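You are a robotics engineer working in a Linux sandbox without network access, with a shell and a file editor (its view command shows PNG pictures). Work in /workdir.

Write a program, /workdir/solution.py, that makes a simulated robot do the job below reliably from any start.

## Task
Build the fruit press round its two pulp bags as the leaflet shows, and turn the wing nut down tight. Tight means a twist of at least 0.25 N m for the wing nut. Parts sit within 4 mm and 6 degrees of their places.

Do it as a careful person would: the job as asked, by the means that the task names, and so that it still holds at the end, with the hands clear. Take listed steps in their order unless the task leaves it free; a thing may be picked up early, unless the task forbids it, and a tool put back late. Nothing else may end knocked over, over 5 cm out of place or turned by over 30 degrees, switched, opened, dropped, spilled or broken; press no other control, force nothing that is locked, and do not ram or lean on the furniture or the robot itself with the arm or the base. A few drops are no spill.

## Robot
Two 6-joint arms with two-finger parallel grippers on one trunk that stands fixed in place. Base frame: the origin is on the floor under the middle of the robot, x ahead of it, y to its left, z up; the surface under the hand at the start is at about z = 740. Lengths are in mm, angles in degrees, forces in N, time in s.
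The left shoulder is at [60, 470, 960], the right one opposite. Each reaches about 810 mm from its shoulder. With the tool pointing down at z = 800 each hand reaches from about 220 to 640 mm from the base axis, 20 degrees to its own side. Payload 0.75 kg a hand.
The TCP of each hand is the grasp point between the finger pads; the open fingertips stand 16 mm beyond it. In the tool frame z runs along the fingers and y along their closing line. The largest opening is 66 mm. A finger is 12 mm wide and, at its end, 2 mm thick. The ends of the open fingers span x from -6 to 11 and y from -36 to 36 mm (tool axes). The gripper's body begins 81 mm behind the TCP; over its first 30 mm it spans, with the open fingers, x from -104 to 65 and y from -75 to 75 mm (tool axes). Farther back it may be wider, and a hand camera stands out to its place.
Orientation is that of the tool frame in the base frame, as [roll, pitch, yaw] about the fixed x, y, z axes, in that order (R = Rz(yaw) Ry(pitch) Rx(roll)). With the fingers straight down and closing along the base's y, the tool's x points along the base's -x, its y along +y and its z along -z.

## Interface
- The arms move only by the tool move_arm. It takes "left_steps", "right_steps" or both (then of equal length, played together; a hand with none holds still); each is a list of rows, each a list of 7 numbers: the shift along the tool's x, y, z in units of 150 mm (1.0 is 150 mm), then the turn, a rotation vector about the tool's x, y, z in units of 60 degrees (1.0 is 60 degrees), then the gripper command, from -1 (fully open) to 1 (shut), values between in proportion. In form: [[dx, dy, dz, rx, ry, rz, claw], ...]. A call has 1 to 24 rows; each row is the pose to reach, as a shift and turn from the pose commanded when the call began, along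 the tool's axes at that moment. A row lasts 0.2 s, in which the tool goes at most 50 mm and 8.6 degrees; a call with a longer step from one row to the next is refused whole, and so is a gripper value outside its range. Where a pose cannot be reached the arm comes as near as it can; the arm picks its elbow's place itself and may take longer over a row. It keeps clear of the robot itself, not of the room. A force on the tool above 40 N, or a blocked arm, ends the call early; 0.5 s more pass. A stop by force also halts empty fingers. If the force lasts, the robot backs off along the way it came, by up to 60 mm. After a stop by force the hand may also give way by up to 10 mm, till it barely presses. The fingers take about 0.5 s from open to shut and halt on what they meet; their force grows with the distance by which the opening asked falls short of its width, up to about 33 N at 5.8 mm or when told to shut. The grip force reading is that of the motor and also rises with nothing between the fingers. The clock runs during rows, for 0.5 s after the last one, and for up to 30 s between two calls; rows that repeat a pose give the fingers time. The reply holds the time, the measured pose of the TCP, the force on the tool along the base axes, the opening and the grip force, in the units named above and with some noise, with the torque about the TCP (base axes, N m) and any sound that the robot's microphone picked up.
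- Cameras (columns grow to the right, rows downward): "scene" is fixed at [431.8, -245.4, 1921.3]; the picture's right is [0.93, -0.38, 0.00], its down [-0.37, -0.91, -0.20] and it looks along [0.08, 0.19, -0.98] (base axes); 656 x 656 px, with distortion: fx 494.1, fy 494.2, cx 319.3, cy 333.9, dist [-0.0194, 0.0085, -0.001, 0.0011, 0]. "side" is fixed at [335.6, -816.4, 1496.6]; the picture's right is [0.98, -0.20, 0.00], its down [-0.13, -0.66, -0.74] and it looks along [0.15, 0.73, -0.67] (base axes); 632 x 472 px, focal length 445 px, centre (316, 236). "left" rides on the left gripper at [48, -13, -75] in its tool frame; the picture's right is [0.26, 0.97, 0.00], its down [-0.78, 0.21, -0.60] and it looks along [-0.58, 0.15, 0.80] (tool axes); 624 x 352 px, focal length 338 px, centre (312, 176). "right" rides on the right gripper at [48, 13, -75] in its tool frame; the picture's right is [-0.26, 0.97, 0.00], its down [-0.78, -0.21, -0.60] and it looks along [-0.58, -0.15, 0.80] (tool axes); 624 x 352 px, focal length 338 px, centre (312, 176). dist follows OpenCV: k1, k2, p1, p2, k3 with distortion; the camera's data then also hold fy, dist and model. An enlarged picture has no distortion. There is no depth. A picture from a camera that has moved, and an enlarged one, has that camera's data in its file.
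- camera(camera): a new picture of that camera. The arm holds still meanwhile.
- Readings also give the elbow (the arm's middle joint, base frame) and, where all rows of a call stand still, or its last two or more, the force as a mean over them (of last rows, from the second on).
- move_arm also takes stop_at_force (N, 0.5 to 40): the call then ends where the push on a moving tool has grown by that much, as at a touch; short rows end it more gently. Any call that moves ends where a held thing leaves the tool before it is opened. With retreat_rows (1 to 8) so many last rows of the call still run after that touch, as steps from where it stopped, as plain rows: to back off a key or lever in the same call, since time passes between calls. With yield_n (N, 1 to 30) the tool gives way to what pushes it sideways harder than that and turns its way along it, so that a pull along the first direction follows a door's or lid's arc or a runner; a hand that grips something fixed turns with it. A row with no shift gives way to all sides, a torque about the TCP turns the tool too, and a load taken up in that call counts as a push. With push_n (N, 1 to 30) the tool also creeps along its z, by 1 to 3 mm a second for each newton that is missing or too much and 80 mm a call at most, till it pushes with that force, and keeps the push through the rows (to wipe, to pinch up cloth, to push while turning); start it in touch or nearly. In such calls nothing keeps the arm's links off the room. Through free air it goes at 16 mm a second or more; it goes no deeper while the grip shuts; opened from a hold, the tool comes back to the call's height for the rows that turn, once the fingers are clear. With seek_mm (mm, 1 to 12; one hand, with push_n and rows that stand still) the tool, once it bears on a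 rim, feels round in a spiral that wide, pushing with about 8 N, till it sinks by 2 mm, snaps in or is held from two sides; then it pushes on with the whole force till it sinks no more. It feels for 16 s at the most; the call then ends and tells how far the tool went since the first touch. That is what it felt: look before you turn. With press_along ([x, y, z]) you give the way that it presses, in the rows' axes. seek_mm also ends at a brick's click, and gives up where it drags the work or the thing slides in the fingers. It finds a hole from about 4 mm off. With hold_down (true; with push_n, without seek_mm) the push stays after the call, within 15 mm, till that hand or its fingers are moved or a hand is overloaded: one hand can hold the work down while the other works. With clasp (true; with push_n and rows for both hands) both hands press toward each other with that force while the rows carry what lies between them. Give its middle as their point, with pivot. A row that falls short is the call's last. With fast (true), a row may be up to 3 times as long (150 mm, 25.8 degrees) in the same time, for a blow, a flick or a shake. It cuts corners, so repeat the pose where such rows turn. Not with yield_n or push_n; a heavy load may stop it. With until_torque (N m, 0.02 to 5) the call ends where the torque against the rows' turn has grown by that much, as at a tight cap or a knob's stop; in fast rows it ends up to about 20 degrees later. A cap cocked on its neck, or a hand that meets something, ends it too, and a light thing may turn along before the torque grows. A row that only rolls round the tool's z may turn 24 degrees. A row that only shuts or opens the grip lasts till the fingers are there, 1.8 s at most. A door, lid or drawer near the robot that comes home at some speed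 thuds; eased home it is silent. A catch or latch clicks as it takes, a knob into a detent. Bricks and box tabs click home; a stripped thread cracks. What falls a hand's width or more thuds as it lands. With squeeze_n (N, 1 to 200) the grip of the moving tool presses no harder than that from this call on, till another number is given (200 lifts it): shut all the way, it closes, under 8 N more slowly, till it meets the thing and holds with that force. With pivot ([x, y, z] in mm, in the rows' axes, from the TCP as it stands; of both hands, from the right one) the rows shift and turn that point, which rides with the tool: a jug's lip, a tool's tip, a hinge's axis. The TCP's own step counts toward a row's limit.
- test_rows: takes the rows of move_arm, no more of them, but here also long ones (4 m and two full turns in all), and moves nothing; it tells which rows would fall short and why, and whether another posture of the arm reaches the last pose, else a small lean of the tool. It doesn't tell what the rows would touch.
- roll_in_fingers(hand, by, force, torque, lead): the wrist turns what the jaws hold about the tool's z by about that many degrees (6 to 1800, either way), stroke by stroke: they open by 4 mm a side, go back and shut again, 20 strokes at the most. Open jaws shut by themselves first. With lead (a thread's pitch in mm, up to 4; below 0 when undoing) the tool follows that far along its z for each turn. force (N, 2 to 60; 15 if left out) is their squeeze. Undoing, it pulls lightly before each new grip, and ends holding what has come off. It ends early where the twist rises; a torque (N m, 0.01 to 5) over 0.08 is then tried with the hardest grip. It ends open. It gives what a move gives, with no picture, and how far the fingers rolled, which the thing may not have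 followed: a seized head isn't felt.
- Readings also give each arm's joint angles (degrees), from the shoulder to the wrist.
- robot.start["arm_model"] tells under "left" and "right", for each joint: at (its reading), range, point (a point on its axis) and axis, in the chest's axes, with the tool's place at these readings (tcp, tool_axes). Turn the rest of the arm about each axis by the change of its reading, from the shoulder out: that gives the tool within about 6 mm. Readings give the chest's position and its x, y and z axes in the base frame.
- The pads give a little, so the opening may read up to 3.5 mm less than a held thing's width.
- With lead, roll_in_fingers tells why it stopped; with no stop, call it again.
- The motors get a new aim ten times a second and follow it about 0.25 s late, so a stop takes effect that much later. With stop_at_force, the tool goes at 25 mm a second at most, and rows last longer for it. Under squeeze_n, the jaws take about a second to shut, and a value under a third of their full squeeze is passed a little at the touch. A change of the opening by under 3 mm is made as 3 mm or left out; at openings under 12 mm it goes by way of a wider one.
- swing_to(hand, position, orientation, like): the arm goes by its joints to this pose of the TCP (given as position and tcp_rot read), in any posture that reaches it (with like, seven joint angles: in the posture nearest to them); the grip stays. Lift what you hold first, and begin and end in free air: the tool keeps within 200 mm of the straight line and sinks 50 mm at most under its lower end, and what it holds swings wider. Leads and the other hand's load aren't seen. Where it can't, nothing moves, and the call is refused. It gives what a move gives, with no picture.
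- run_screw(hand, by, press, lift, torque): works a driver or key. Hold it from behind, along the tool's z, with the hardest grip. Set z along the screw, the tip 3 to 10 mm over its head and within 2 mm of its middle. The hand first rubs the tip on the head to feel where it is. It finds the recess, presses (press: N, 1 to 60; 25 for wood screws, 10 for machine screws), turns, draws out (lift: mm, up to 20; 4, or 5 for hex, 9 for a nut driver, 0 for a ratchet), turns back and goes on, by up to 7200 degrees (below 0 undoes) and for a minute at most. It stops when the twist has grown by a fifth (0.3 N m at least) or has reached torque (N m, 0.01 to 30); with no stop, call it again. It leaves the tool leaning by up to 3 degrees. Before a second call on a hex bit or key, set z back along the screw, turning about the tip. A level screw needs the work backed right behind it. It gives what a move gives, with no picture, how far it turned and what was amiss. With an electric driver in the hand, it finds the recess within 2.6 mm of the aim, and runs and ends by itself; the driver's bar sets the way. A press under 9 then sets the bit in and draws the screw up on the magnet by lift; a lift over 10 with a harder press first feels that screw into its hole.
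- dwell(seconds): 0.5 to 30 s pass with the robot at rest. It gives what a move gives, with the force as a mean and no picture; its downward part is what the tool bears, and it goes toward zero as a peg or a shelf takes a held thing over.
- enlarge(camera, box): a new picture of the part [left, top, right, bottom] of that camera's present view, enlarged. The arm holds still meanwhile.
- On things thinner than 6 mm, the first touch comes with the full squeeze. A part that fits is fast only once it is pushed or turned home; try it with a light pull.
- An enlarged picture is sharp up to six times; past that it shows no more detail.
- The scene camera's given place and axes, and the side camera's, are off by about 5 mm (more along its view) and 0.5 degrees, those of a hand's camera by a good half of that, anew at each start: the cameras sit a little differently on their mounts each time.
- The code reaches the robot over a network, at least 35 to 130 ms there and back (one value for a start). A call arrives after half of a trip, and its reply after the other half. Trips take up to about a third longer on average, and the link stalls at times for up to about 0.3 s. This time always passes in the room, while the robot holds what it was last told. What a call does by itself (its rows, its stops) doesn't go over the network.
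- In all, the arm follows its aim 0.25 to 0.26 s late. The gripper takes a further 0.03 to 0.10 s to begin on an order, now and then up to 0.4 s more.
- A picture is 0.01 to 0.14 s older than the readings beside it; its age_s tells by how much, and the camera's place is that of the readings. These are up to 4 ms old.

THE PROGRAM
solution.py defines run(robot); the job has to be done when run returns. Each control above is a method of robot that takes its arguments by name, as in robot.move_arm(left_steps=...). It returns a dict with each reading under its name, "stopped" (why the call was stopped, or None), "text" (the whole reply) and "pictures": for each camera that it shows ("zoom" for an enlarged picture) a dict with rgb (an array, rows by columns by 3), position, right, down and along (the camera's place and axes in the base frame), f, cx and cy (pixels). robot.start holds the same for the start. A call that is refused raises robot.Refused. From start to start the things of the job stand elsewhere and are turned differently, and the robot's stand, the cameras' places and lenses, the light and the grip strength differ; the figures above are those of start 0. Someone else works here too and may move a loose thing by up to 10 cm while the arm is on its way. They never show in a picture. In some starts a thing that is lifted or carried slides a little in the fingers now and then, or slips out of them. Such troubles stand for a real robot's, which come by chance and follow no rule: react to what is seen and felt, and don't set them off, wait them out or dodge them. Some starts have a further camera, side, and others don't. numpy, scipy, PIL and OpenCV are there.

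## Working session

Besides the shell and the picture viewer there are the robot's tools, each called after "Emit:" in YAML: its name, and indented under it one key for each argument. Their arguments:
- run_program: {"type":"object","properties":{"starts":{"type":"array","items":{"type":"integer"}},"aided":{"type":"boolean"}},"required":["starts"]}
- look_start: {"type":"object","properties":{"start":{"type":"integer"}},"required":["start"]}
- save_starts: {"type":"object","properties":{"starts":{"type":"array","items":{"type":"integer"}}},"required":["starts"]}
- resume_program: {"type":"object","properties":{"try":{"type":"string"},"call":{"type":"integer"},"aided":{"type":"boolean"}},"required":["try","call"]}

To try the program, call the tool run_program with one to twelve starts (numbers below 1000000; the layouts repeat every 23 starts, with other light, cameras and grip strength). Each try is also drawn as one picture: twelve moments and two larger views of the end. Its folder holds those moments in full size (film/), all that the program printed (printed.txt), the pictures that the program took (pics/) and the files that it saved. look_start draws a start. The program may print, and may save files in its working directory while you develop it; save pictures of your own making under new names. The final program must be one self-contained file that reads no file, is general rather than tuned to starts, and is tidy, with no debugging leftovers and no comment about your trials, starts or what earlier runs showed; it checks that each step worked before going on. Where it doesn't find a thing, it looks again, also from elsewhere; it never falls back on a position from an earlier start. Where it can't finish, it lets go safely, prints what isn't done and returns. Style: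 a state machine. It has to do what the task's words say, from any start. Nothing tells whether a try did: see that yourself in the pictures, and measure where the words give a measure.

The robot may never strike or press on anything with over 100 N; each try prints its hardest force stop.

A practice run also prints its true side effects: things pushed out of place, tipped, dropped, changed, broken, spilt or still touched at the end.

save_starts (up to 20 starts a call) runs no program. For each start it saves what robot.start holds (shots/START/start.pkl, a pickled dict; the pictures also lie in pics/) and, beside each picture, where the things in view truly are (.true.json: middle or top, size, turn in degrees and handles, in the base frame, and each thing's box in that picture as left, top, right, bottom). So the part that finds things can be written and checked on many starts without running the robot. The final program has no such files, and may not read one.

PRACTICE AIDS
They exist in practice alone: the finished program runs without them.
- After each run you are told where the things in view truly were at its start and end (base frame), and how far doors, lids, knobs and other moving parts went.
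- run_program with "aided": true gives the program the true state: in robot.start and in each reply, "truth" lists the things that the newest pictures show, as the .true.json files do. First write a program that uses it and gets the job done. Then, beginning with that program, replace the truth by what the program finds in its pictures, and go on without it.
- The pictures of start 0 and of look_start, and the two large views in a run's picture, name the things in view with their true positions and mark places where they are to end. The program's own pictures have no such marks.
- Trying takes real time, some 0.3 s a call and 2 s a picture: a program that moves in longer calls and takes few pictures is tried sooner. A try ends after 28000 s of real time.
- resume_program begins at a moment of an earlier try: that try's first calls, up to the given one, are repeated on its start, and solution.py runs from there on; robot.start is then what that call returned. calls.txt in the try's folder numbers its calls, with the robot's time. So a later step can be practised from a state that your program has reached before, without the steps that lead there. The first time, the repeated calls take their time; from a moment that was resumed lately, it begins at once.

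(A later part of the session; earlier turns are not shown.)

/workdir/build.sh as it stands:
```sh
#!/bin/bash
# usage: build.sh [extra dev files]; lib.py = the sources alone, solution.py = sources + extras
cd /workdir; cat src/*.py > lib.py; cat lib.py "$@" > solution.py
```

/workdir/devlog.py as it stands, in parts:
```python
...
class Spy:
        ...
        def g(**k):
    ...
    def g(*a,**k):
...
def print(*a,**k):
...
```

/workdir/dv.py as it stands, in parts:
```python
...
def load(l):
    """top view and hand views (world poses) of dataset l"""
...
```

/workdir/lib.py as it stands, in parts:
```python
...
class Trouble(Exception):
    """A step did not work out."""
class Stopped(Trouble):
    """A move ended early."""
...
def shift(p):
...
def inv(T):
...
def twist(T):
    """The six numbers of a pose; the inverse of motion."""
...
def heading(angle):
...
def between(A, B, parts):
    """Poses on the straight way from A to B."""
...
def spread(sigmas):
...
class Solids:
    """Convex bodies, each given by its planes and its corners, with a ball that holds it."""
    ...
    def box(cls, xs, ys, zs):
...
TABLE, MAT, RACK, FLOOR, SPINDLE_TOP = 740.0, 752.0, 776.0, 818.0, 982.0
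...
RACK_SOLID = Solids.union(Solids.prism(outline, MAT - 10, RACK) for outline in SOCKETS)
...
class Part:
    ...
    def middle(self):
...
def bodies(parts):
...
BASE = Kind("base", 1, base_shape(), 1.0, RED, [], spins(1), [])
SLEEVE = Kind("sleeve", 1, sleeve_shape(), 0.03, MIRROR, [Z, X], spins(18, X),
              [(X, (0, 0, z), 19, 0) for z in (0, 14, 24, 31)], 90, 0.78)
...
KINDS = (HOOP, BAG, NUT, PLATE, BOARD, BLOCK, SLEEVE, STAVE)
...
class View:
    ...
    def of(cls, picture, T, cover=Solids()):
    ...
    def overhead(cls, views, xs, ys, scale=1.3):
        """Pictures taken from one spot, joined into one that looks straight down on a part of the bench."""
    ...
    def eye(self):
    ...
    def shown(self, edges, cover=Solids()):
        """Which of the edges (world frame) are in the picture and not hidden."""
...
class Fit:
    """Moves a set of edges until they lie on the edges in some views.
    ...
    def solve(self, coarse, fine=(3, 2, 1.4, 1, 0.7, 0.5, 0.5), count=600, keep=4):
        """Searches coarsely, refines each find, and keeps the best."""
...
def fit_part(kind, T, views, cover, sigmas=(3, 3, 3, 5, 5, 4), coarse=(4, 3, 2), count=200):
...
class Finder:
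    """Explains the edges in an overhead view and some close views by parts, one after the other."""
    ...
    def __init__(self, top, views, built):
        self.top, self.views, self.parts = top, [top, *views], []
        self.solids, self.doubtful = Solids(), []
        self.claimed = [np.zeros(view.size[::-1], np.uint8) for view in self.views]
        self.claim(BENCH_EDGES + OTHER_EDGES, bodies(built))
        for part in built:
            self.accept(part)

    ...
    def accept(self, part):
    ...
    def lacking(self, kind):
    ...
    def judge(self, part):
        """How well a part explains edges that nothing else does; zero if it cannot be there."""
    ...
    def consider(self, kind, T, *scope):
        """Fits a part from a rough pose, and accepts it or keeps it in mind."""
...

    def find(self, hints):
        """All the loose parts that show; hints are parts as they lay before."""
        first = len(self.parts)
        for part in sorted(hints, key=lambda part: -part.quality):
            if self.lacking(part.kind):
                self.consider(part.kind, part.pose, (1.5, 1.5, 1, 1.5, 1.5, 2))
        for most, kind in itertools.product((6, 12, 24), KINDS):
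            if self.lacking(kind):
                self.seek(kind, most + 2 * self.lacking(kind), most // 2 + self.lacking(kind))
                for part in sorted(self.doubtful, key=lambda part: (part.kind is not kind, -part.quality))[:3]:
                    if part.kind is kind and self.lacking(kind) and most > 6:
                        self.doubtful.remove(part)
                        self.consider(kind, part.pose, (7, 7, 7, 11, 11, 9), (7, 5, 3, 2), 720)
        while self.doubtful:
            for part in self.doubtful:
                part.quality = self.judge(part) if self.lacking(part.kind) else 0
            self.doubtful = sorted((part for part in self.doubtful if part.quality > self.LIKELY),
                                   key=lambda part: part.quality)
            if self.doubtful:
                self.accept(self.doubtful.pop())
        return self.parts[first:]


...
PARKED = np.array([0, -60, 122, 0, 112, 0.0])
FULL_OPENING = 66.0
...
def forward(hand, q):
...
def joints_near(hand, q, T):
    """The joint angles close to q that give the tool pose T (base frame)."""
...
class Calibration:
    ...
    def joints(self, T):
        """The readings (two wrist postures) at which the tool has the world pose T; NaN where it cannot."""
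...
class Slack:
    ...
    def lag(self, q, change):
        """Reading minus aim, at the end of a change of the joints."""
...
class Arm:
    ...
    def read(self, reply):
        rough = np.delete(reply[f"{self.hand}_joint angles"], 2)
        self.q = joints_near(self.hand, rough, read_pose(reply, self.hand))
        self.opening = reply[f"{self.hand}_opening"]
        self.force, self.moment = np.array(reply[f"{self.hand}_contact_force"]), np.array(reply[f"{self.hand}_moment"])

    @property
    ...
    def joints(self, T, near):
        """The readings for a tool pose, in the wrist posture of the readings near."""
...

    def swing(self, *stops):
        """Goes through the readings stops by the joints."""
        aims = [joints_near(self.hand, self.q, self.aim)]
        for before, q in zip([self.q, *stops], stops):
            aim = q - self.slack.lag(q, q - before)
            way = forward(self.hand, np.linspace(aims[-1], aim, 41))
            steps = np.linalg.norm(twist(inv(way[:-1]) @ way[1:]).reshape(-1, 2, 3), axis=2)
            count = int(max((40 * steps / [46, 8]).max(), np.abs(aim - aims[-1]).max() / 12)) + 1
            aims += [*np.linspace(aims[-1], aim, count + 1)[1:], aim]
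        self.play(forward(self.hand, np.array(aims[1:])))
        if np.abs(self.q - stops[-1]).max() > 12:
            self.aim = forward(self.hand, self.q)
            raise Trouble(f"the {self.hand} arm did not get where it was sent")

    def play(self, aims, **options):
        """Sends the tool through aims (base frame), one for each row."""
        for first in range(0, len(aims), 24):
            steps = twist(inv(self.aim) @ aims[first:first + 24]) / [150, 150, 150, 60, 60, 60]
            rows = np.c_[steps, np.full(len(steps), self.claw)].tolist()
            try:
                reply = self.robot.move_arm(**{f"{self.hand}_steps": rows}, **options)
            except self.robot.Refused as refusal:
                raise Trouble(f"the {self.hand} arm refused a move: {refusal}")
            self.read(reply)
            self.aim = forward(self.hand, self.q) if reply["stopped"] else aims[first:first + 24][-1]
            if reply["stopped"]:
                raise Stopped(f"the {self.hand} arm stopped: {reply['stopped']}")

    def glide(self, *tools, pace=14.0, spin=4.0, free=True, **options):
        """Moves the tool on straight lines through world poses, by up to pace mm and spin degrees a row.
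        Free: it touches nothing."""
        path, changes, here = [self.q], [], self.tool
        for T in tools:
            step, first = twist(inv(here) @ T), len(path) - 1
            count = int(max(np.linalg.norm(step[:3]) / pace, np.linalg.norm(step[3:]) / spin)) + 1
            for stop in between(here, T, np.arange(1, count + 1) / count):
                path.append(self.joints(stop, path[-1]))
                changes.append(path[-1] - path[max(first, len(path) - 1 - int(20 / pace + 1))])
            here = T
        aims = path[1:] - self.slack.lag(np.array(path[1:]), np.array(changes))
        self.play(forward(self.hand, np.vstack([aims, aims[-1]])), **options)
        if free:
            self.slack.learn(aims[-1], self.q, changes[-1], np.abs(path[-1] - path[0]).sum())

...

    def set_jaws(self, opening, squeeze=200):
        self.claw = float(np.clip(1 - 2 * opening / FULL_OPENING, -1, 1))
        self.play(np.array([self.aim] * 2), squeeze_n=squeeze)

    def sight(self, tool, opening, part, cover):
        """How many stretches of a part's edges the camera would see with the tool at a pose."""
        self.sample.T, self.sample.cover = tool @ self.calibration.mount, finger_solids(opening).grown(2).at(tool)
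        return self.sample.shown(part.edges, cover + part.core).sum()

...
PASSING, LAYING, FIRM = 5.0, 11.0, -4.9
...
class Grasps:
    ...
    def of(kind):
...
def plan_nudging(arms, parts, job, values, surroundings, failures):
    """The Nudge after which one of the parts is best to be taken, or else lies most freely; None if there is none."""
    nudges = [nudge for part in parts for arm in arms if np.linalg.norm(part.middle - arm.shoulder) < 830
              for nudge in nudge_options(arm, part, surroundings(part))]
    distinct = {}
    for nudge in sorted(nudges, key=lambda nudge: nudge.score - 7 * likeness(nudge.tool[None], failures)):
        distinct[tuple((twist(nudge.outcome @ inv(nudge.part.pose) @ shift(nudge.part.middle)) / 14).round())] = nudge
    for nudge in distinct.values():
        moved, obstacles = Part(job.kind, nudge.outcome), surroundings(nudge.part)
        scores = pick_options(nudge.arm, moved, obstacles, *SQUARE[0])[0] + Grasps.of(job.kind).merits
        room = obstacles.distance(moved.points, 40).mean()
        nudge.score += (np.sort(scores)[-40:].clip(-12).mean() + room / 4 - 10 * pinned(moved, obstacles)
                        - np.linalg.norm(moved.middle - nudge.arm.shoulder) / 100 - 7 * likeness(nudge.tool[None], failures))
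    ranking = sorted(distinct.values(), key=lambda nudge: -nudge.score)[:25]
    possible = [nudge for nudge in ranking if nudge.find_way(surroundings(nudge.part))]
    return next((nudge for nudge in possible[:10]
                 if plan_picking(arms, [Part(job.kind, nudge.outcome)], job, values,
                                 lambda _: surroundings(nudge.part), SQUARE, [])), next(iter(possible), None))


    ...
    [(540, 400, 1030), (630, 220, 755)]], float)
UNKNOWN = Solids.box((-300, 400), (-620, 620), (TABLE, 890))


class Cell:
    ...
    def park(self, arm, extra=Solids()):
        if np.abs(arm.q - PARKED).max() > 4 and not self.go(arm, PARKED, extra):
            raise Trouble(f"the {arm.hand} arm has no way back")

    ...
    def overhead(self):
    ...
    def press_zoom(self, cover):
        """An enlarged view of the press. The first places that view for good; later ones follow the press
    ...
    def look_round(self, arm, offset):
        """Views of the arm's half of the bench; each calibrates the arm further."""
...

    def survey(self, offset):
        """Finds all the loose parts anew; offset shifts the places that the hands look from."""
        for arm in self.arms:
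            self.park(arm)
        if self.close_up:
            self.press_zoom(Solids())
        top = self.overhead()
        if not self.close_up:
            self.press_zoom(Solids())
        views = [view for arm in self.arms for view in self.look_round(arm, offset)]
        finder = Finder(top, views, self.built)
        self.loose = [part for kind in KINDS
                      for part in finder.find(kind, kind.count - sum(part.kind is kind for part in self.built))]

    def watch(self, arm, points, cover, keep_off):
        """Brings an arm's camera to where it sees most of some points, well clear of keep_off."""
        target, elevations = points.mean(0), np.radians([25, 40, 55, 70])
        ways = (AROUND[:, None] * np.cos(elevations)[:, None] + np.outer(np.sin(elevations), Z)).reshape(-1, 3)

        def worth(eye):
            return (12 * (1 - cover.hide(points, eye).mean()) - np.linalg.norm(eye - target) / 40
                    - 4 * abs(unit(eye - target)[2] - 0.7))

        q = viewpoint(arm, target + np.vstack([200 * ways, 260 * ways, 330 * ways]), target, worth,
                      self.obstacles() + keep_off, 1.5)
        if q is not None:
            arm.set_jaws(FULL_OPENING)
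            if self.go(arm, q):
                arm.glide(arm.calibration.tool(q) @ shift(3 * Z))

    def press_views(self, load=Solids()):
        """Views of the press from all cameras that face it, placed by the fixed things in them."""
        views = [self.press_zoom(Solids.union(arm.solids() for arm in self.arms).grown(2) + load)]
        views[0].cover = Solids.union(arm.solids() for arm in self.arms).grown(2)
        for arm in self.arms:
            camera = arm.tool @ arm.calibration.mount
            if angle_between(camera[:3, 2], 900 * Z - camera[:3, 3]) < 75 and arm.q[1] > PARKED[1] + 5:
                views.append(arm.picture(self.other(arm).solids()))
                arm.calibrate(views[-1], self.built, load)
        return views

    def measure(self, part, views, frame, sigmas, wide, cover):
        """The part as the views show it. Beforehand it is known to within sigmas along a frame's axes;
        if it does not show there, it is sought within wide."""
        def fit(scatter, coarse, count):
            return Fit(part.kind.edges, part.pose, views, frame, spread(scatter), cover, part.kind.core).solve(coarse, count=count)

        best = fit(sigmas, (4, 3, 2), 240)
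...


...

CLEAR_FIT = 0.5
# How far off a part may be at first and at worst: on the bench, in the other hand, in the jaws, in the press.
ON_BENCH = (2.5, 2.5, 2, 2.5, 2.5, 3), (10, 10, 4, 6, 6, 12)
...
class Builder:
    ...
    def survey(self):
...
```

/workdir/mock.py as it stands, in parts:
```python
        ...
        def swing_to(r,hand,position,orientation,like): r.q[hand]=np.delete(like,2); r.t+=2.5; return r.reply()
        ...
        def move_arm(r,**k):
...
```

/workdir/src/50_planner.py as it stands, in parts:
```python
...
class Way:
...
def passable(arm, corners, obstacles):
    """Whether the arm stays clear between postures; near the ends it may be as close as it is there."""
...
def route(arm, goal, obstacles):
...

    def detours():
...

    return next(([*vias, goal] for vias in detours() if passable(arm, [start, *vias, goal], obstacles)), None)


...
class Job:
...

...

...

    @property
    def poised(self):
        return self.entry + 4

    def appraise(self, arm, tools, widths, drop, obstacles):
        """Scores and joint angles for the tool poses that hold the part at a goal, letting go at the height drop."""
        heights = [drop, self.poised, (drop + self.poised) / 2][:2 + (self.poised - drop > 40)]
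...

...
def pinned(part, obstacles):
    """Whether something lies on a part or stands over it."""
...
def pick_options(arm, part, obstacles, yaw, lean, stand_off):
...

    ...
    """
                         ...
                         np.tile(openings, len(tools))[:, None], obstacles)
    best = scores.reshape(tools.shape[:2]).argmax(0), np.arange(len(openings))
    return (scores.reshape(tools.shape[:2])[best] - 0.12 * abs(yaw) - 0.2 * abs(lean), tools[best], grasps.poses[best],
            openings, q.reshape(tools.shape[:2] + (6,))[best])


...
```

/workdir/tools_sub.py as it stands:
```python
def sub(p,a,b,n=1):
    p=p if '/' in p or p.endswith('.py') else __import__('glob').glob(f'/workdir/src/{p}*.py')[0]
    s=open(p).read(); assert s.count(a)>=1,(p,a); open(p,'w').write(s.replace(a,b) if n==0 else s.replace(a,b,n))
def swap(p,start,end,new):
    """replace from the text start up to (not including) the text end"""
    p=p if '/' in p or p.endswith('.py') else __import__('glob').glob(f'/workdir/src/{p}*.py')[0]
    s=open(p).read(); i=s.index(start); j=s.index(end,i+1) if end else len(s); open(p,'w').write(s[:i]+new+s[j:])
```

```bash
cd /workdir; cp -r src tmp/src_v4; sed -n 60,112p src/10_geometry.py; sed -n 84,98p src/40_arm_model.py; sed -n 158,202p src/40_arm_model.py; for s in 6 11 20 23 10; do grep -h "jaws . 0 \|^[0-9]*s c[0-9]* u[0-9]* PICK" runs/018_start$s/log.txt | cut -c1-70 | head -12; done
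```

```text
def inv(T):
    R = T[..., :3, :3].swapaxes(-1, -2)
    return pose(R, -(R @ T[..., :3, 3:])[..., 0])


def motion(d):
    """The pose for six numbers: a shift and a rotation vector."""
    d = np.asarray(d, float)
    return pose(rot(d[..., 3:]), d[..., :3])


def twist(T):
    """The six numbers of a pose; the inverse of motion."""
    v = Rotation.from_matrix(T[..., :3, :3].reshape(-1, 3, 3)).as_rotvec(degrees=True)
    return np.concatenate([T[..., :3, 3], v.reshape(T.shape[:-2] + (3,))], -1)


def apply(T, points):
    return points @ T[..., :3, :3].swapaxes(-1, -2) + T[..., None, :3, 3]


def heading(angle):
    angle = np.radians(angle)
    return np.stack([np.cos(angle), np.sin(angle), 0 * angle], -1)


AROUND = heading(np.arange(0, 360, 18))


def azimuth(v):
    return np.degrees(np.arctan2(v[..., 1], v[..., 0]))


def angle_between(a, b):
    return np.degrees(np.arccos(np.clip((unit(a) * unit(b)).sum(-1), -1, 1)))


def between(A, B, parts):
    """Poses on the straight way from A to B."""
    return A @ motion(np.multiply.outer(parts, twist(inv(A) @ B)))


def spread(sigmas):
    return np.diag(np.square(np.asarray(sigmas, float)))


def carried(covariance, T):
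    """The covariance of a small motion of the frame T, told in the frame in which T is given."""
    A = np.kron(np.eye(2), T[:3, :3])
    A[:3, 3:] = np.radians(np.cross(T[:3, 3], T[:3, :3].T).T)
    return A @ covariance @ A.T


        now, J = forward(hand, q), jacobian(hand, q)
        error = np.append(T[:3, 3] - now[:3, 3], twist(T @ inv(now))[3:])
        q = q + np.linalg.solve(J.T @ J + 0.002 * np.eye(6), J.T @ error)
    return q


class Calibration:
    """Where an arm truly is for its joint readings, learnt from the poses that its camera finds.

    The unknowns are the pose of the arm's base, an offset of each joint, how far the joints
    bend under weight, and the camera's seat on the hand.
    """
    SIGMAS = np.array([11, 11, 4, 0.5, 0.5, 0.9, 0.6, 0.6, 0.8, 3.5, 2.2, 4.5, 0.02, 0.03, 0.1, 0.1,
                       3, 3, 3, 0.35, 0.35, 0.35])
    SCATTER = spread([0.35] * 3 + [0.08] * 3)
# ---------------------------------------------------------------- the hands' shape

# The outline of a finger: for each z, from and to which x it goes and its outer face beyond the pad's.
FINGER = np.array([(16, 0.5, 10.5, 2), (0, -6, 11.5, 9), (-35, -19, 17, 23), (-62, -27, 28, 26), (-78, -20, 22, 26)])
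FINGER_SLANT = 0.085
PAD = np.array([5.5, 0, 11])


def finger_points(zs, across):
    """Points on the inner and outer face of the finger on the +y side, with the jaws shut."""
    low, high, outer = (np.interp(-zs, -FINGER[:, 0], FINGER[:, i]) for i in (1, 2, 3))
    return np.array([(x, y, z) for z, a, b, o in zip(zs, low, high, outer)
                     for x in np.linspace(a, b, across) for y in (FINGER_SLANT * (16 - z), o)])


FINGER_SOLID = Solids.union(Solids.hull(finger_points(FINGER[i:i + 2, 0], 2)) for i in range(len(FINGER) - 1))
HAND_SOLID = Solids.union([Solids.box((-33, 30), (-75, 75), (-106, -78)), Solids.box((-104, -33), (-22, 22), (-130, -85)),
                           Solids.box((-36, 30), (-38, 38), (-215, -106)), Solids.box((25, 65), (-25, 25), (-92, -69))])
FOREARM_SOLID = Solids.box((0, FOREARM + 20), (-32, 32), (-32, 32))
UPPER_ARM_SOLID = Solids.box((-40, 80), (-45, 45), (-60, UPPER_ARM + 30))


def finger_solids(opening):
    finger = FINGER_SOLID.at(shift(opening / 2 * Y))
    return finger + finger.at(np.diag([1.0, -1, 1, 1]))


def fill_hand():
    """Balls that fill a gripper with a margin: x, y, z, radius and the side of the jaw that they ride on."""
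    dots = np.vstack([finger_points(np.array([16, 10, 3, -5.0]), 2), finger_points(np.array([-14, -24, -34.0]), 3),
                      finger_points(np.array([-46, -58, -70.0]), 4)])
    balls = [(x, side * y, z, 0.5 + 0.05 * (16 - z), side) for x, y, z in dots for side in (1, -1)]
    balls += [(x, y, -92, 21, 0) for x in (-17, 14) for y in np.linspace(-63, 63, 7)]
    balls += [(x, y, z, 22, 0) for x, z in ((-89, -99), (-92, -117), (-70, -107)) for y in (-9, 9)]
    balls += [(53, y, -80, 18, 0) for y in (-13, 13)]
    return np.array(balls + [(-45, 0, -116, 22, 0), (-5, 0, -120, 33, 0), (0, 0, -155, 47, 0), (0, 0, -195, 41, 0)])


HAND_BALLS = fill_hand()
FOREARM_BALLS = np.array([(x, 0, 0, 38) for x in range(0, 281, 40)], float)


def hand_points(tools, opening):
    """The middles of a gripper's balls, for tool poses and openings."""
    return apply(tools, HAND_BALLS[:, :3] + np.multiply.outer(opening / 2, np.outer(HAND_BALLS[:, 4], Y)))
70s c57 u14 PICK bag take bag[  76. -196.  795.] right w39 pad[ -0. -1
93s c67 u14   jaws r 0 -> 38.2 force 28.7
123s c99 u17 PICK bag take bag[  86. -359.  796.] right w37 pad[-1. 18
136s c109 u17   jaws r 0 -> 37.4 force 29.1
169s c137 u21 PICK board take board[ -10. -195.  764.] right w43 pad[0
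180s c145 u21   jaws r 0 -> 42.0 force 28.8
203s c160 u21   jaws l 0 -> 37.2 force 29.0
232s c190 u24 PICK board take board[  -9. -326.  763.] right w40 pad[ 
248s c200 u25   jaws r 0 -> 39.3 force 29.0
280s c226 u27 PICK block take block[-154. -216.  764.] right w22 pad[ 
292s c235 u28   jaws r 0 -> 21.1 force 28.7
327s c265 u33 PICK block take block[-245. -115.  752.] right w22 pad[ 
70s c58 u18 PICK bag take bag[  32. -185.  797.] right w37 pad[ -1. -1
96s c68 u18   jaws r 0 -> 37.4 force 33.1
120s c81 u19   jaws l 0 -> 38.9 force 32.9
161s c114 u22 PICK bag take bag[  67. -331.  796.] right w37 pad[-1. 1
178s c125 u23   jaws r 0 -> 38.5 force 33.1
213s c155 u26 PICK board take board[  -4. -444.  760.] right w42 pad[-
308s c223 u39 PICK board take board[ -10. -326.  764.] right w40 pad[-
329s c232 u39   jaws r 0 -> 0.0 force 22.5
396s c289 u54 PICK board take board[ -39. -370.  763.] right w40 pad[-
421s c299 u55   jaws r 0 -> 39.6 force 32.9
449s c325 u57 PICK board take board[  -4. -445.  758.] right w40 pad[ 
465s c334 u57   jaws r 0 -> 36.3 force 33.3
73s c58 u17 PICK bag take bag[ 105. -180.  796.] right w39 pad[ 0.  0.
99s c68 u18   jaws r 0 -> 39.0 force 32.6
120s c80 u18   jaws l 0 -> 32.0 force 32.7
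224s c148 u31 PICK bag take bag[  72. -355.  798.] right w39 pad[ 0.  
245s c157 u32   jaws r 0 -> 39.0 force 33.2
265s c169 u32   jaws l 0 -> 36.0 force 32.4
75s c58 u14 PICK sleeve take sleeve[-166. -155.  792.] right w19 pad[ 
165s c120 u25 PICK sleeve take sleeve[-166. -155.  792.] right w19 pad
184s c128 u26   jaws r 0 -> 18.0 force 27.7
68s c58 u16 PICK bag take bag[  32. -494.  759.] right w20 pad[-11.  3
147s c115 u28 PICK bag take bag[  31. -493.  761.] right w20 pad[-11. 
236s c180 u41 PICK bag take bag[  31. -494.  759.] right w20 pad[-12. 
323s c244 u56 PICK bag take bag[  33. -495.  758.] right w22 pad[-13. 
416s c304 u69 PICK bag take bag[  63. -261.  797.] right w39 pad[ 0.  
436s c312 u70   jaws r 0 -> 38.9 force 32.7
457s c327 u70   jaws l 0 -> 37.8 force 33.3
495s c359 u74 PICK bag take bag[  32. -495.  758.] right w20 pad[-12. 
512s c370 u74   jaws r 0 -> 20.4 force 33.2
```

```bash
cd /workdir; cat > tmp/e1.py <<'EOF'
from tools_sub import *
# ---- arm
swap('45','    def swing(self, *stops):','    def glide(', '''    def swing(self, *stops):
        """Goes through the readings stops by the joints."""
        aims = [joints_near(self.hand, self.q, self.aim)]
        for before, q in zip([self.q, *stops], stops):
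            aim, last = q - self.slack.lag(q, q - before), aims[-1]
            if last[4] * aim[4] < 0:
                parts = (last[4] - np.sign(last[4]) * np.array([14, -14])) / (last[4] - aim[4])
                near, far = last + np.outer(parts.clip(0, 1), aim - last)
                self.play(forward(self.hand, np.vstack([aims, self.leg(last, near)])[1:]))
                self.pass_straight_wrist(near, far)
                aims = [far]
            aims += [*self.leg(aims[-1], aim), aim]
        self.play(forward(self.hand, np.array(aims[1:])))
        if (np.abs(self.q - stops[-1]) > [25, 12, 12, 12, 12, 25]).any():
            raise Trouble(f"the {self.hand} arm did not get where it was sent")

    def leg(self, start, end):
        """Joint angles from start to end, in steps that a row can make."""
        way = forward(self.hand, np.linspace(start, end, 41))
        steps = np.linalg.norm(twist(inv(way[:-1]) @ way[1:]).reshape(-1, 2, 3), axis=2)
        return np.linspace(start, end, int(max((40 * steps / [46, 8]).max(), np.abs(end - start).max() / 12)) + 2)[1:]

    def pass_straight_wrist(self, start, end):
        """Bends the wrist over to its other side, which tool poses alone do not make sure of."""
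        T = forward(self.hand, end)
        try:
            reply = self.robot.swing_to(hand=self.hand, position=T[:3, 3].tolist(), like=np.insert(end, 2, 0).tolist(),
                                        orientation=Rotation.from_matrix(T[:3, :3]).as_euler("xyz", degrees=True).tolist())
        except self.robot.Refused:
            self.play(forward(self.hand, self.leg(start, end)))
        else:
            self.conclude(reply, T)

    def conclude(self, reply, aim):
        """Takes in the reply to a move; after a stop the arm aims at where it is."""
        self.read(reply)
        self.aim = forward(self.hand, self.q) if reply["stopped"] else aim
        if reply["stopped"]:
            raise Stopped(f"the {self.hand} arm stopped: {reply['stopped']}")

    def play(self, aims, **options):
        """Sends the tool through aims (base frame), one for each row."""
        rows = int(max(np.linalg.norm(twist(inv(self.aim) @ aims[0]).reshape(2, 3), axis=1) / [48, 8.3])) + 1
        aims = np.vstack([between(self.aim, aims[0], np.arange(1, rows + 1) / rows), aims[1:]])
        for some in np.split(aims, range(24, len(aims), 24)):
            steps = np.c_[twist(inv(self.aim) @ some) / [150, 150, 150, 60, 60, 60], np.full(len(some), self.claw)]
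            self.conclude(self.robot.move_arm(**{f"{self.hand}_steps": steps.tolist()}, **options), some[-1])

''')
swap('45','    def set_jaws(','    def sight(','''    def set_jaws(self, opening):
        claw, aims = float(np.clip(1 - 2 * opening / FULL_OPENING, -1, 1)), np.array([self.aim] * 2)
        if claw != self.claw or abs(opening - self.opening) > 3:
            self.claw = claw
            try:
                self.play(aims, squeeze_n=200)
            except Stopped:
                self.play(aims)

''')
sub('45','''    @property
    def held(self):''','''    @property
    def parked(self):
        return np.abs(joints_near(self.hand, self.q, self.aim) - PARKED).max() < 5

    @property
    def held(self):''')
sub('45','''        self.force, self.moment = np.array(reply[f"{self.hand}_contact_force"]), np.array(reply[f"{self.hand}_moment"])
''','''        self.moment = np.array(reply[f"{self.hand}_moment"])
''')
# ---- planner
sub('50','''    return next(([*vias, goal] for vias in detours() if passable(arm, [start, *vias, goal], obstacles)), None)''',
'''    return next(([*vias, goal] for vias in detours()
                 if all(abs(q[4]) > 12 for q in vias) and passable(arm, [start, *vias, goal], obstacles)), None)''')
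sub('50','''    best = scores.reshape(tools.shape[:2]).argmax(0), np.arange(len(openings))
    return (scores.reshape(tools.shape[:2])[best] - 0.12''','''    scores = np.where((grasps.merits > FIRM) | (skew == 0), scores.reshape(tools.shape[:2]), -np.inf)
    best = scores.argmax(0), np.arange(len(openings))
    return (scores[best] - 0.12''')
sub('52','''        nudge.score += (np.sort(scores)[-40:].clip(-12).mean() + room / 4 - 10 * pinned(moved, obstacles)
                        - np.linalg.norm(moved.middle - nudge.arm.shoulder) / 100 - 7''','''        reach = np.linalg.norm(moved.middle - nudge.arm.shoulder)
        nudge.score += (np.sort(scores)[-40:].clip(-12).mean() + room / 4 - 10 * pinned(moved, obstacles)
                        - max(reach - 600, 0) / 8 - 7''')
# ---- cell
sub('60','if np.abs(arm.q - PARKED).max() > 4 and not self.go','if not arm.parked and not self.go')
swap('60','    def survey(self, offset):','    def watch(','''    def survey(self, offset=None):
        """Finds the loose parts anew: from above, and with the hands' cameras from places shifted by an offset,
        if one is given."""
        for arm in self.arms:
            self.park(arm)
        if self.close_up:
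            self.press_zoom(Solids())
        top = self.overhead()
        if not self.close_up:
            self.press_zoom(Solids())
        views = [view for arm in self.arms if offset is not None for view in self.look_round(arm, offset)]
        self.loose = Finder(top, views, self.built).find(self.loose)

''')
sub('60','and arm.q[1] > PARKED[1] + 5:','and not arm.parked:')
swap('60','    def measure(self',None,'''    def measure(self, part, views, frame, sigmas, wide, cover, others=()):
        """The part as the views show it. Beforehand it is known to within sigmas along a frame's axes;
        if it does not show there, it is sought at some other poses and within wide."""
        def fit(start, scatter, coarse, count):
            fit = Fit(part.kind.edges, start, views, frame, spread(scatter), cover, part.kind.core).solve(coarse, count=count)
            return Part(part.kind, fit.pose, fit.quality / part.kind.contrast)

        best = fit(part.pose, sigmas, (4, 3, 2), 240)
        for search in [*((T, sigmas, (4, 3, 2), 240) for T in others), (part.pose, wide, (10, 6, 4, 3, 2), 960)]:
            if best.quality < 0.68:
                seen = fit(*search)
                best = seen if seen.quality > best.quality + (0.09 if best.quality > CLEAR_FIT else 0.03) else best
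        return best
''')
sub('60','''UNKNOWN = Solids.box((-300, 400), (-620, 620), (TABLE, 890))
''','''UNKNOWN = Solids.box((-300, 400), (-620, 620), (TABLE, 890))
CLEAR_FIT = 0.5
''')
sub('70','CLEAR_FIT = 0.5\n','')
EOF
PYTHONPATH=. python tmp/e1.py; cat tmp/fs.sh; cat tmp/f*.py | head -80; ls tmp/*.py
```

```text
./py tmp/t18.py "$@" | sed -E 's/ (ho|ba|nu|pl|bo|bl|sl)( (ho|ba|nu|pl|bo|bl|sl|st))/\2/g; s/ (ho|ba|nu|pl|bo|bl|sl)( (ho|ba|nu|pl|bo|bl|sl|st))/\2/g; s/ (ho|ba|nu|pl|bo|bl|sl)( (ho|ba|nu|pl|bo|bl|sl|st))/\2/g' | tr '\n' ';'
import sys; sys.path.insert(0,'/workdir')
from dev import *; from kin import *
from scipy.optimize import least_squares
D=[]
for l in range(23):
    for e in pickle.load(open(rundir(l)+'/log.pkl','rb')):
        h=e['h']; r=e['r']; D.append((h,np.delete(r[h+'_joint angles'],2),np.array(r[h+'_position']),np.array(r[h+'_tcp_rot']),np.array(r[h+'_elbow']),e['q'],l,r['stopped']))
def f(p):
    out=[]
    for h,q,pos,rpy,el,*_ in D:
        s=SIGN[h]; R=rz(s*q[0])@ry(q[1]); x=np.array([p[4],-p[5]*s,p[6]])+R@[p[0],0,p[1]]; out.append(x-el)
        R=R@ry(q[2]-90); x=x+R@[p[2],0,0]; R=R@rx(s*q[3])@ry(q[4])@rx(s*q[5]); x=x+R@[p[3],p[7],p[8]]; out.append(x-pos)
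    return np.concatenate(out)
r=least_squares(f,[60,300,300,199.7,60,470,960,0,0]); print(r.x.round(2),r.fun.std())
s=start(0); print(s['arm_model']['left']); print({k:v for k,v in s['pictures']['left'].items() if k!='rgb'})
for l in (0,1,2,3):
    s=start(l)
    for h in SIGN:
        p=s['pictures'][h]; R=Rot.from_euler('xyz',s[h+'_tcp_rot'],degrees=True).as_matrix()
        print(l,h,(R.T@(np.array(p['position'])-s[h+'_position'])).round(1),(R.T@np.array([p['right'],p['down'],p['along']]).T).T.round(3).tolist(),p['f'],p['cx'],p['cy'],p.get('dist'))
tmp/a1.py
tmp/a2.py
tmp/an3.py
tmp/an3b.py
tmp/an4.py
tmp/an5.py
tmp/an6.py
tmp/e1.py
tmp/e2.py
tmp/e3.py
tmp/e4.py
tmp/e5.py
tmp/e6.py
tmp/edges.py
tmp/fitk.py
tmp/grip.py
tmp/m_exp.py
tmp/m_first.py
tmp/mkdata.py
tmp/p1.py
tmp/p2.py
tmp/p3.py
tmp/p4.py
tmp/p5.py
tmp/q1.py
tmp/q2.py
tmp/q3.py
tmp/q4.py
tmp/q5.py
tmp/q6.py
tmp/r1.py
tmp/r2.py
tmp/r3.py
tmp/r4.py
tmp/r5.py
tmp/r6.py
tmp/t1.py
tmp/t10.py
tmp/t11.py
tmp/t12.py
tmp/t13.py
tmp/t14.py
tmp/t15.py
tmp/t16.py
tmp/t17.py
tmp/t18.py
tmp/t19.py
tmp/t2.py
tmp/t20.py
tmp/t3.py
tmp/t4.py
tmp/t5.py
tmp/t6.py
tmp/t7.py
tmp/t8.py
tmp/t9.py
```

```bash
cd /workdir; cat tmp/t18.py; cat tmp/p5.py; sed -n 1,40p dv.py
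```

```text
from dv import *
import sys
def one(l):
    top,vs=load(l); tp=true_parts(l); t=time.process_time()
    F=Finder(top,vs,[Part(BASE,np.eye(4))]); parts=F.find([]); out=f'{l} {time.process_time()-t:.0f}s '
    for k in KINDS:
        ps=[p for p in parts if p.kind is k]; ts=[t_ for t_ in tp if k.name in t_['name']]
        out+=' '+k.name[:2]
        for p in ps:
            d=min([np.linalg.norm(t_['at']-p.middle) for t_ in ts]+[99])
            if (k is BAG and abs(p.pose[2,2])<.7) or (d>3.5 and (len(ts)==k.count or d<20)) or p.quality<.6: out+=f' {p.quality*100:.0f}'+(f'(d{d:.0f})' if d>3.5 and (len(ts)==k.count or d<20) else '')
        for t_ in ts:
            if min([np.linalg.norm(t_['at']-p.middle) for p in ps]+[99])>8: out+=f" MISS{t_['at'].round().astype(int).tolist()}t{t_['tilt']}".replace(', ',',')
        if len(ps)<k.count: out+=f' n={len(ps)}'
    cv2.imwrite(f'tmp/f{l}.png',cv2.rotate(draw(top,[(p.kind.edges.at(p.pose),(0,255,0),p.solids.grown(-1)) for p in parts],1),cv2.ROTATE_90_COUNTERCLOCKWISE))
    pickle.dump([(p.kind.name,p.pose,p.quality) for p in parts],open(f'tmp/parts{l}.pkl','wb'))
    return out
from multiprocessing import Pool
for o in Pool(2).imap(one,list(map(int,sys.argv[1:])) or range(23)): print(o)
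import sys; sys.path.insert(0,'/workdir/tmp')
from p4 import *
def go(l):
    out=''
    for f in pickle.load(open(f'/workdir/tmp/fails{l}.pkl','rb')):
        arms,loose,p,job,sur=case(l,f); V={a:job.values(a,sur(None)) for a in arms}; out+=f'{l} {p.kind.name}{p.middle.round()}'; t=time.process_time()
        for i in range(3):
            tk=plan_picking(arms,[p],job,V,sur,SQUARE,[]) or plan_picking(arms,[p],job,V,sur,ASKEW,[])
            if tk: out+=f' -> take {tk.score:.0f}'; break
            n=plan_nudging(arms,[p],job,V,sur,[])
            if not n: out+=' NONE'; break
            out+=f' | {n.arm.hand[0]} tip{apply(n.tool,FINGERTIP[None])[0].round()} dir{n.tool[:3,2].round(1)} stroke{n.stroke[:2].round()} turn {twist(n.outcome@inv(p.pose))[5]:.0f}'; p.pose=n.outcome
        out+=f' {time.process_time()-t:.0f}s\n'
    return out.replace('  ',' ').replace('. ',' ').replace('.]',']')
if __name__=='__main__':
    from multiprocessing import Pool
    for o in Pool(2).imap(go,list(map(int,sys.argv[1:])) or range(23)): print(o,end='')
import sys; sys.path.insert(0,'/workdir')
import dev, pickle, time, glob, json
from lib import *
from tools_mont import montage
np.set_printoptions(precision=2,suppress=True,linewidth=200)
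def read_pose(r,h): return pose(Rotation.from_euler('xyz',r[h+'_tcp_rot'],degrees=True).as_matrix(),r[h+'_position'])
def unshade(view):
    return np.ascontiguousarray(np.clip(view.image-12,0,255)[...,::-1].astype(np.uint8))
def draw(view,items,scale=2,cover=Solids(),gamma=.8):
    im=cv2.resize((255*(unshade(view)/255)**gamma).astype(np.uint8),None,fx=scale,fy=scale,interpolation=cv2.INTER_CUBIC)
    for it in items:
        e,col=it[:2]; e=e[view.shown(e,it[2] if len(it)>2 else cover)]
        for a,b in zip(view.project(e.points-.55*e.halves),view.project(e.points+.55*e.halves)):
            cv2.line(im,tuple((((a+.5)*scale-.5)*16).astype(int).tolist()),tuple((((b+.5)*scale-.5)*16).astype(int).tolist()),col,1,cv2.LINE_AA,4)
    return im
def dataset(l,verbose=False):
    Zs=dev.zooms(l); st=dev.start(l); t0=time.process_time()
    base=find_kit(Zs[0]); T0=base@camera_pose(Zs[0])
    top=View.overhead([View.of(p,T0) for p in Zs[1:]],(-300,290),(-640,640)); before=top.T
    f=locate_camera(top,spread([12,12,8,.5,.5,.6])); t1=time.process_time()
    if verbose: print(l,'kit',twist(inv(base)),'scene',f.d,round(f.quality,2),round(t1-t0,1),'s')
    log=pickle.load(open(dev.rundir(l)+'/log.pkl','rb')); views={}; cal={}
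    for h in HANDS:
        mount=inv(read_pose(st,h))@camera_pose(st['pictures'][h]); c=cal[h]=Calibration(h,base,mount); views[h]=[]; out=[]
        for p,e in zip(dev.hands(l,h),[e for e in log if e['h']==h]):
            q=joints_near(h,np.delete(e['r'][h+'_joint angles'],2),camera_pose(p)@inv(mount))
            T,cov=c.expect(q); v=View.of(p,T); 
            v.cover=finger_solids(66).grown(3).at(c.tool(q))
            f=locate_camera(v,cov); c.learn(q,v.T,f.information); v.q=q; v.cover=finger_solids(66).grown(2).at(v.T@inv(c.mount)); views[h].append(v)
            out.append(f'{f.quality:.2f}/{f.count:.0f}/{np.linalg.norm(f.d[:3]):.1f}')
        res=np.array([twist(inv(c.expect(v.q)[0])@v.T) for v in views[h]])
        if verbose: print('  ',h[0],' '.join(out),'res',np.abs(res[:,:3]).max().round(1),np.abs(res[:,3:]).max().round(2),'roll',c.values[11].round(1),'cam',c.values[16:].round(1),round(time.process_time()-t1,1),'s'); t1=time.process_time()
    return dict(base=base,top=top,views=views,cal=cal)

def shape_fit(build,params,items,rounds=6,slacks=(2,1.5,1,.8,.6,.5),sig=3.0,verbose=True):
    """items: dicts(views, pose, frame(optional), cov, cover). build(p)->(edges, body). Fits params with each item's pose free."""
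    p=dict(params); names=list(p); p0=np.array([p[n] for n in names],float)
    for it in range(rounds):
        slack=slacks[min(it,len(slacks)-1)]
        E0,body=build(p); dE=[]
```

```bash
cd /workdir; ./build.sh; cat > tmp/g1.py <<'EOF'
from dv import *
import sys
K={k.name:k for k in KINDS}
def one(l):
    top,vs=load(l); ps=[Part(K[n],T,q) for n,T,q in pickle.load(open(f'tmp/parts{l}.pkl','rb'))]; rng=np.random.default_rng(l); rows=[]
    F=Finder(top,[],[Part(BASE,np.eye(4))])
    for p in sorted(ps,key=lambda p:-p.quality):
        others=bodies(o for o in ps if o is not p)
        keep=F.solids; F.solids=bodies([Part(BASE,np.eye(4))])+others
        def q(T):
            n=Part(p.kind,fit_part(p.kind,T,F.views,RACK_SOLID+F.solids,(1,1,.5,1,1,1.5),(2,)).pose); return F.judge(n),np.linalg.norm(n.middle-T[:3,3])
        a=q(p.pose); raw=F.judge(p)
        b=[q(shift(d*heading(rng.uniform(0,360)))@p.pose)[0] for d in (12,30,70)]
        rows.append((l,p.kind.name,p.quality,raw,*a,*b,top.shown(p.edges,RACK_SOLID+F.solids+p.core).sum())); F.solids=keep
    t=time.process_time(); got=Finder(top,[],[Part(BASE,np.eye(4))]).find(ps); t=time.process_time()-t
    lost=[p.kind.name for p in ps if min([np.linalg.norm(p.middle-g.middle) for g in got if g.kind is p.kind]+[99])>4]
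    print(l,f'{t:.0f}s',lost,flush=True)
    return rows
from multiprocessing import Pool
R=sum(Pool(2).map(one,range(23)),[])
for k in K:
    A=np.array([r[2:] for r in R if r[1]==k])
    print(k,'raw',np.percentile(A[:,1],[0,5,25,50]),'fit',np.percentile(A[:,2],[0,5,25,50]),'d',np.percentile(A[:,3],[50,95]),'false',[np.percentile(A[:,i],[50,90,100]) for i in (4,5,6)],'n',np.percentile(A[:,7],[0,5,50]))
EOF
./py tmp/g1.py | tr '\n' ';' | sed 's/;\([a-z]\)/\n\1/g'
```

```text
3 1s ['sleeve'];0 6s ['sleeve', 'stave'];4 1s [];5 4s ['sleeve', 'stave'];1 8s ['sleeve', 'stave'];6 1s [];2 1s [];9 3s ['sleeve', 'stave'];7 6s ['stave'];10 1s [];8 3s ['sleeve', 'stave'];11 1s ['sleeve'];15 2s ['stave'];12 7s ['sleeve', 'stave', 'stave'];16 1s ['sleeve'];13 4s [];17 3s ['stave'];18 3s ['sleeve', 'stave'];14 3s ['sleeve', 'stave'];19 1s ['sleeve'];21 1s [];20 1s ['sleeve'];22 3s ['sleeve']
hoop raw [0.67 0.68 0.71 0.72] fit [0.66 0.7  0.73 0.74] d [0.21 0.57] false [array([0.  , 0.3 , 0.39]), array([0., 0., 0.]), array([0., 0., 0.])] n [ 96.  109.6 122. ]
bag raw [0.53 0.56 0.66 0.69] fit [0.55 0.62 0.72 0.76] d [0.4  0.94] false [array([0.31, 0.39, 0.5 ]), array([0.  , 0.24, 0.32]), array([0., 0., 0.])] n [55. 56. 62.]
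nut raw [0.71 0.71 0.76 0.78] fit [0.73 0.74 0.77 0.79] d [0.12 0.32] false [array([0.21, 0.32, 0.39]), array([0.  , 0.  , 0.11]), array([0., 0., 0.])] n [68.  78.1 86. ]
plate raw [0.63 0.66 0.69 0.76] fit [0.64 0.66 0.7  0.77] d [0.18 0.32] false [array([0.19, 0.32, 0.35]), array([0.  , 0.14, 0.25]), array([0.  , 0.  , 0.07])] n [51.  51.5 63. ]
board raw [0.59 0.62 0.67 0.71] fit [0.63 0.64 0.7  0.74] d [0.2 0.6] false [array([0.29, 0.4 , 0.51]), array([0.08, 0.17, 0.28]), array([0.04, 0.1 , 0.15])] n [40.  58.  66.5]
block raw [0.43 0.66 0.71 0.75] fit [0.56 0.68 0.75 0.77] d [0.21 0.52] false [array([0.28, 0.54, 0.59]), array([0.16, 0.32, 0.47]), array([0.03, 0.16, 0.18])] n [37. 37. 51.]
sleeve raw [0. 0. 0. 0.] fit [0. 0. 0. 0.] d [0.22 0.59] false [array([0.  , 0.3 , 0.43]), array([0.  , 0.15, 0.28]), array([0.  , 0.08, 0.16])] n [61. 61. 62.]
stave raw [0.   0.59 0.71 0.76] fit [0.   0.62 0.73 0.78] d [0.15 0.5 ] false [array([0.26, 0.63, 0.77]), array([0.24, 0.48, 0.66]), array([0.05, 0.19, 0.51])] n [ 0.   42.45 66.  ];
```

```bash
cd /workdir; cat > tmp/e1.py <<'EOF'
from tools_sub import *
swap('35','    def find(self, hints):','        for most, kind in','''    def recall(self, hints):
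        """Accepts the parts that still lie as before. The overhead view alone cannot rule out those that it
        hardly shows, nor the shiny sleeve."""
        for part in sorted(hints, key=lambda part: -part.quality):
            if self.lacking(part.kind):
                hidden = self.top.shown(part.edges, RACK_SOLID + bodies(self.parts[:self.first]) + part.core).sum() < 35
                if len(self.views) == 1 and (hidden or part.kind is SLEEVE):
                    self.accept(part)
                else:
                    self.consider(part.kind, part.pose, (1.5, 1.5, 1, 1.5, 1.5, 2))

    def find(self, hints):
        """All the loose parts that show; hints are parts as they lay before."""
        self.recall(hints)
''')
sub('35','return self.parts[first:]','return self.parts[self.first:]')
sub('35','self.solids, self.doubtful = Solids(), []','self.solids, self.doubtful, self.first = Solids(), [], len(built)')
EOF
PYTHONPATH=. python tmp/e1.py; ./build.sh; cat > tmp/g2.py <<'EOF'
from dv import *
import sys
K={k.name:k for k in KINDS}
def one(l):
    top,vs=load(l); ps=[Part(K[n],T,q) for n,T,q in pickle.load(open(f'tmp/parts{l}.pkl','rb'))]; rng=np.random.default_rng(l); rows=[]
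    t=time.process_time(); got=Finder(top,[],[Part(BASE,np.eye(4))]).find(ps); t=time.process_time()-t
    lost=lambda got:[(p.kind.name,p.middle.round().tolist(),round(p.quality,2),int(top.shown(p.edges,RACK_SOLID+BASE.solids+p.core).sum())) for p in ps if min([np.linalg.norm(p.middle-g.middle) for g in got if g.kind is p.kind]+[99])>4]
    a=lost(got); drop=[p for p in ps if p.kind is not SLEEVE]; drop=[drop[i] for i in rng.choice(len(drop),4,False)]
    got=Finder(top,[],[Part(BASE,np.eye(4))]).find([p for p in ps if p not in drop])
    print(l,f'{t:.0f}s',a,'| w/o hints',[x for x in lost(got) if x not in a],flush=True)
from multiprocessing import Pool
Pool(2).map(one,range(23))
EOF
./py tmp/g2.py | grep -v '\[\] | w/o hints \[\]'
```

```text
0 2s [('stave', [-75.0, 407.0, 757.0], np.float64(0.74), 66)] | w/o hints [('stave', [-80.0, 353.0, 767.0], np.float64(0.73), 66), ('stave', [-56.0, 318.0, 757.0], np.float64(0.79), 66)]
5 2s [('stave', [63.0, 476.0, 757.0], np.float64(0.82), 66)] | w/o hints [('stave', [-122.0, 349.0, 758.0], np.float64(0.76), 66)]
1 4s [('stave', [68.0, 354.0, 803.0], np.float64(0.62), 62)] | w/o hints []
6 1s [] | w/o hints [('block', [-245.0, -115.0, 752.0], np.float64(0.61), 51), ('stave', [-24.0, 253.0, 812.0], np.float64(0.72), 66)]
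2 1s [] | w/o hints [('stave', [-158.0, 42.0, 757.0], np.float64(0.78), 66)]
9 2s [('stave', [-84.0, 217.0, 777.0], np.float64(0.69), 66)] | w/o hints [('board', [-10.0, -325.0, 764.0], np.float64(0.61), 69)]
10 1s [] | w/o hints [('nut', [-160.0, -289.0, 766.0], np.float64(0.77), 82)]
7 6s [('stave', [5.0, 304.0, 812.0], np.float64(0.57), 52)] | w/o hints []
8 3s [('stave', [69.0, 355.0, 802.0], np.float64(0.53), 58)] | w/o hints []
15 3s [('stave', [-64.0, 450.0, 758.0], np.float64(0.6), 66)] | w/o hints [('stave', [20.0, 131.0, 757.0], np.float64(0.85), 62), ('stave', [-37.0, 228.0, 767.0], np.float64(0.77), 66), ('stave', [10.0, 352.0, 781.0], np.float64(0.78), 66), ('stave', [-44.0, 250.0, 757.0], np.float64(0.7), 66)]
16 1s [] | w/o hints [('stave', [-43.0, 145.0, 756.0], np.float64(0.79), 44), ('stave', [64.0, 383.0, 758.0], np.float64(0.81), 52)]
12 3s [('stave', [97.0, 152.0, 812.0], np.float64(0.72), 66), ('stave', [-43.0, 355.0, 757.0], np.float64(0.79), 66)] | w/o hints [('stave', [-40.0, 322.0, 767.0], np.float64(0.65), 66), ('stave', [10.0, 183.0, 782.0], np.float64(0.82), 66)]
13 2s [] | w/o hints [('stave', [-19.0, 512.0, 757.0], np.float64(0.71), 66), ('stave', [18.0, 176.0, 783.0], np.float64(0.68), 61)]
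17 3s [('stave', [-120.0, 197.0, 777.0], np.float64(0.73), 66)] | w/o hints [('nut', [-152.0, -419.0, 766.0], np.float64(0.81), 86), ('stave', [125.0, 389.0, 802.0], np.float64(0.6), 66), ('stave', [-44.0, 140.0, 757.0], np.float64(0.82), 42)]
14 3s [('stave', [-58.0, 251.0, 757.0], np.float64(0.77), 66)] | w/o hints [('stave', [-97.0, 266.0, 765.0], np.float64(0.69), 66), ('stave', [-158.0, -59.0, 758.0], np.float64(0.8), 65)]
18 3s [('stave', [3.0, 149.0, 771.0], np.float64(0.6), 59)] | w/o hints [('stave', [-115.0, 386.0, 757.0], np.float64(0.78), 66), ('stave', [-125.0, -129.0, 757.0], np.float64(0.77), 61)]
19 1s [] | w/o hints [('board', [-50.0, -417.0, 762.0], np.float64(0.73), 60), ('stave', [55.0, 278.0, 813.0], np.float64(0.59), 63)]
20 1s [] | w/o hints [('stave', [-88.0, 407.0, 766.0], np.float64(0.68), 66)]
22 1s [] | w/o hints [('nut', [-196.0, -387.0, 766.0], np.float64(0.75), 87)]
```

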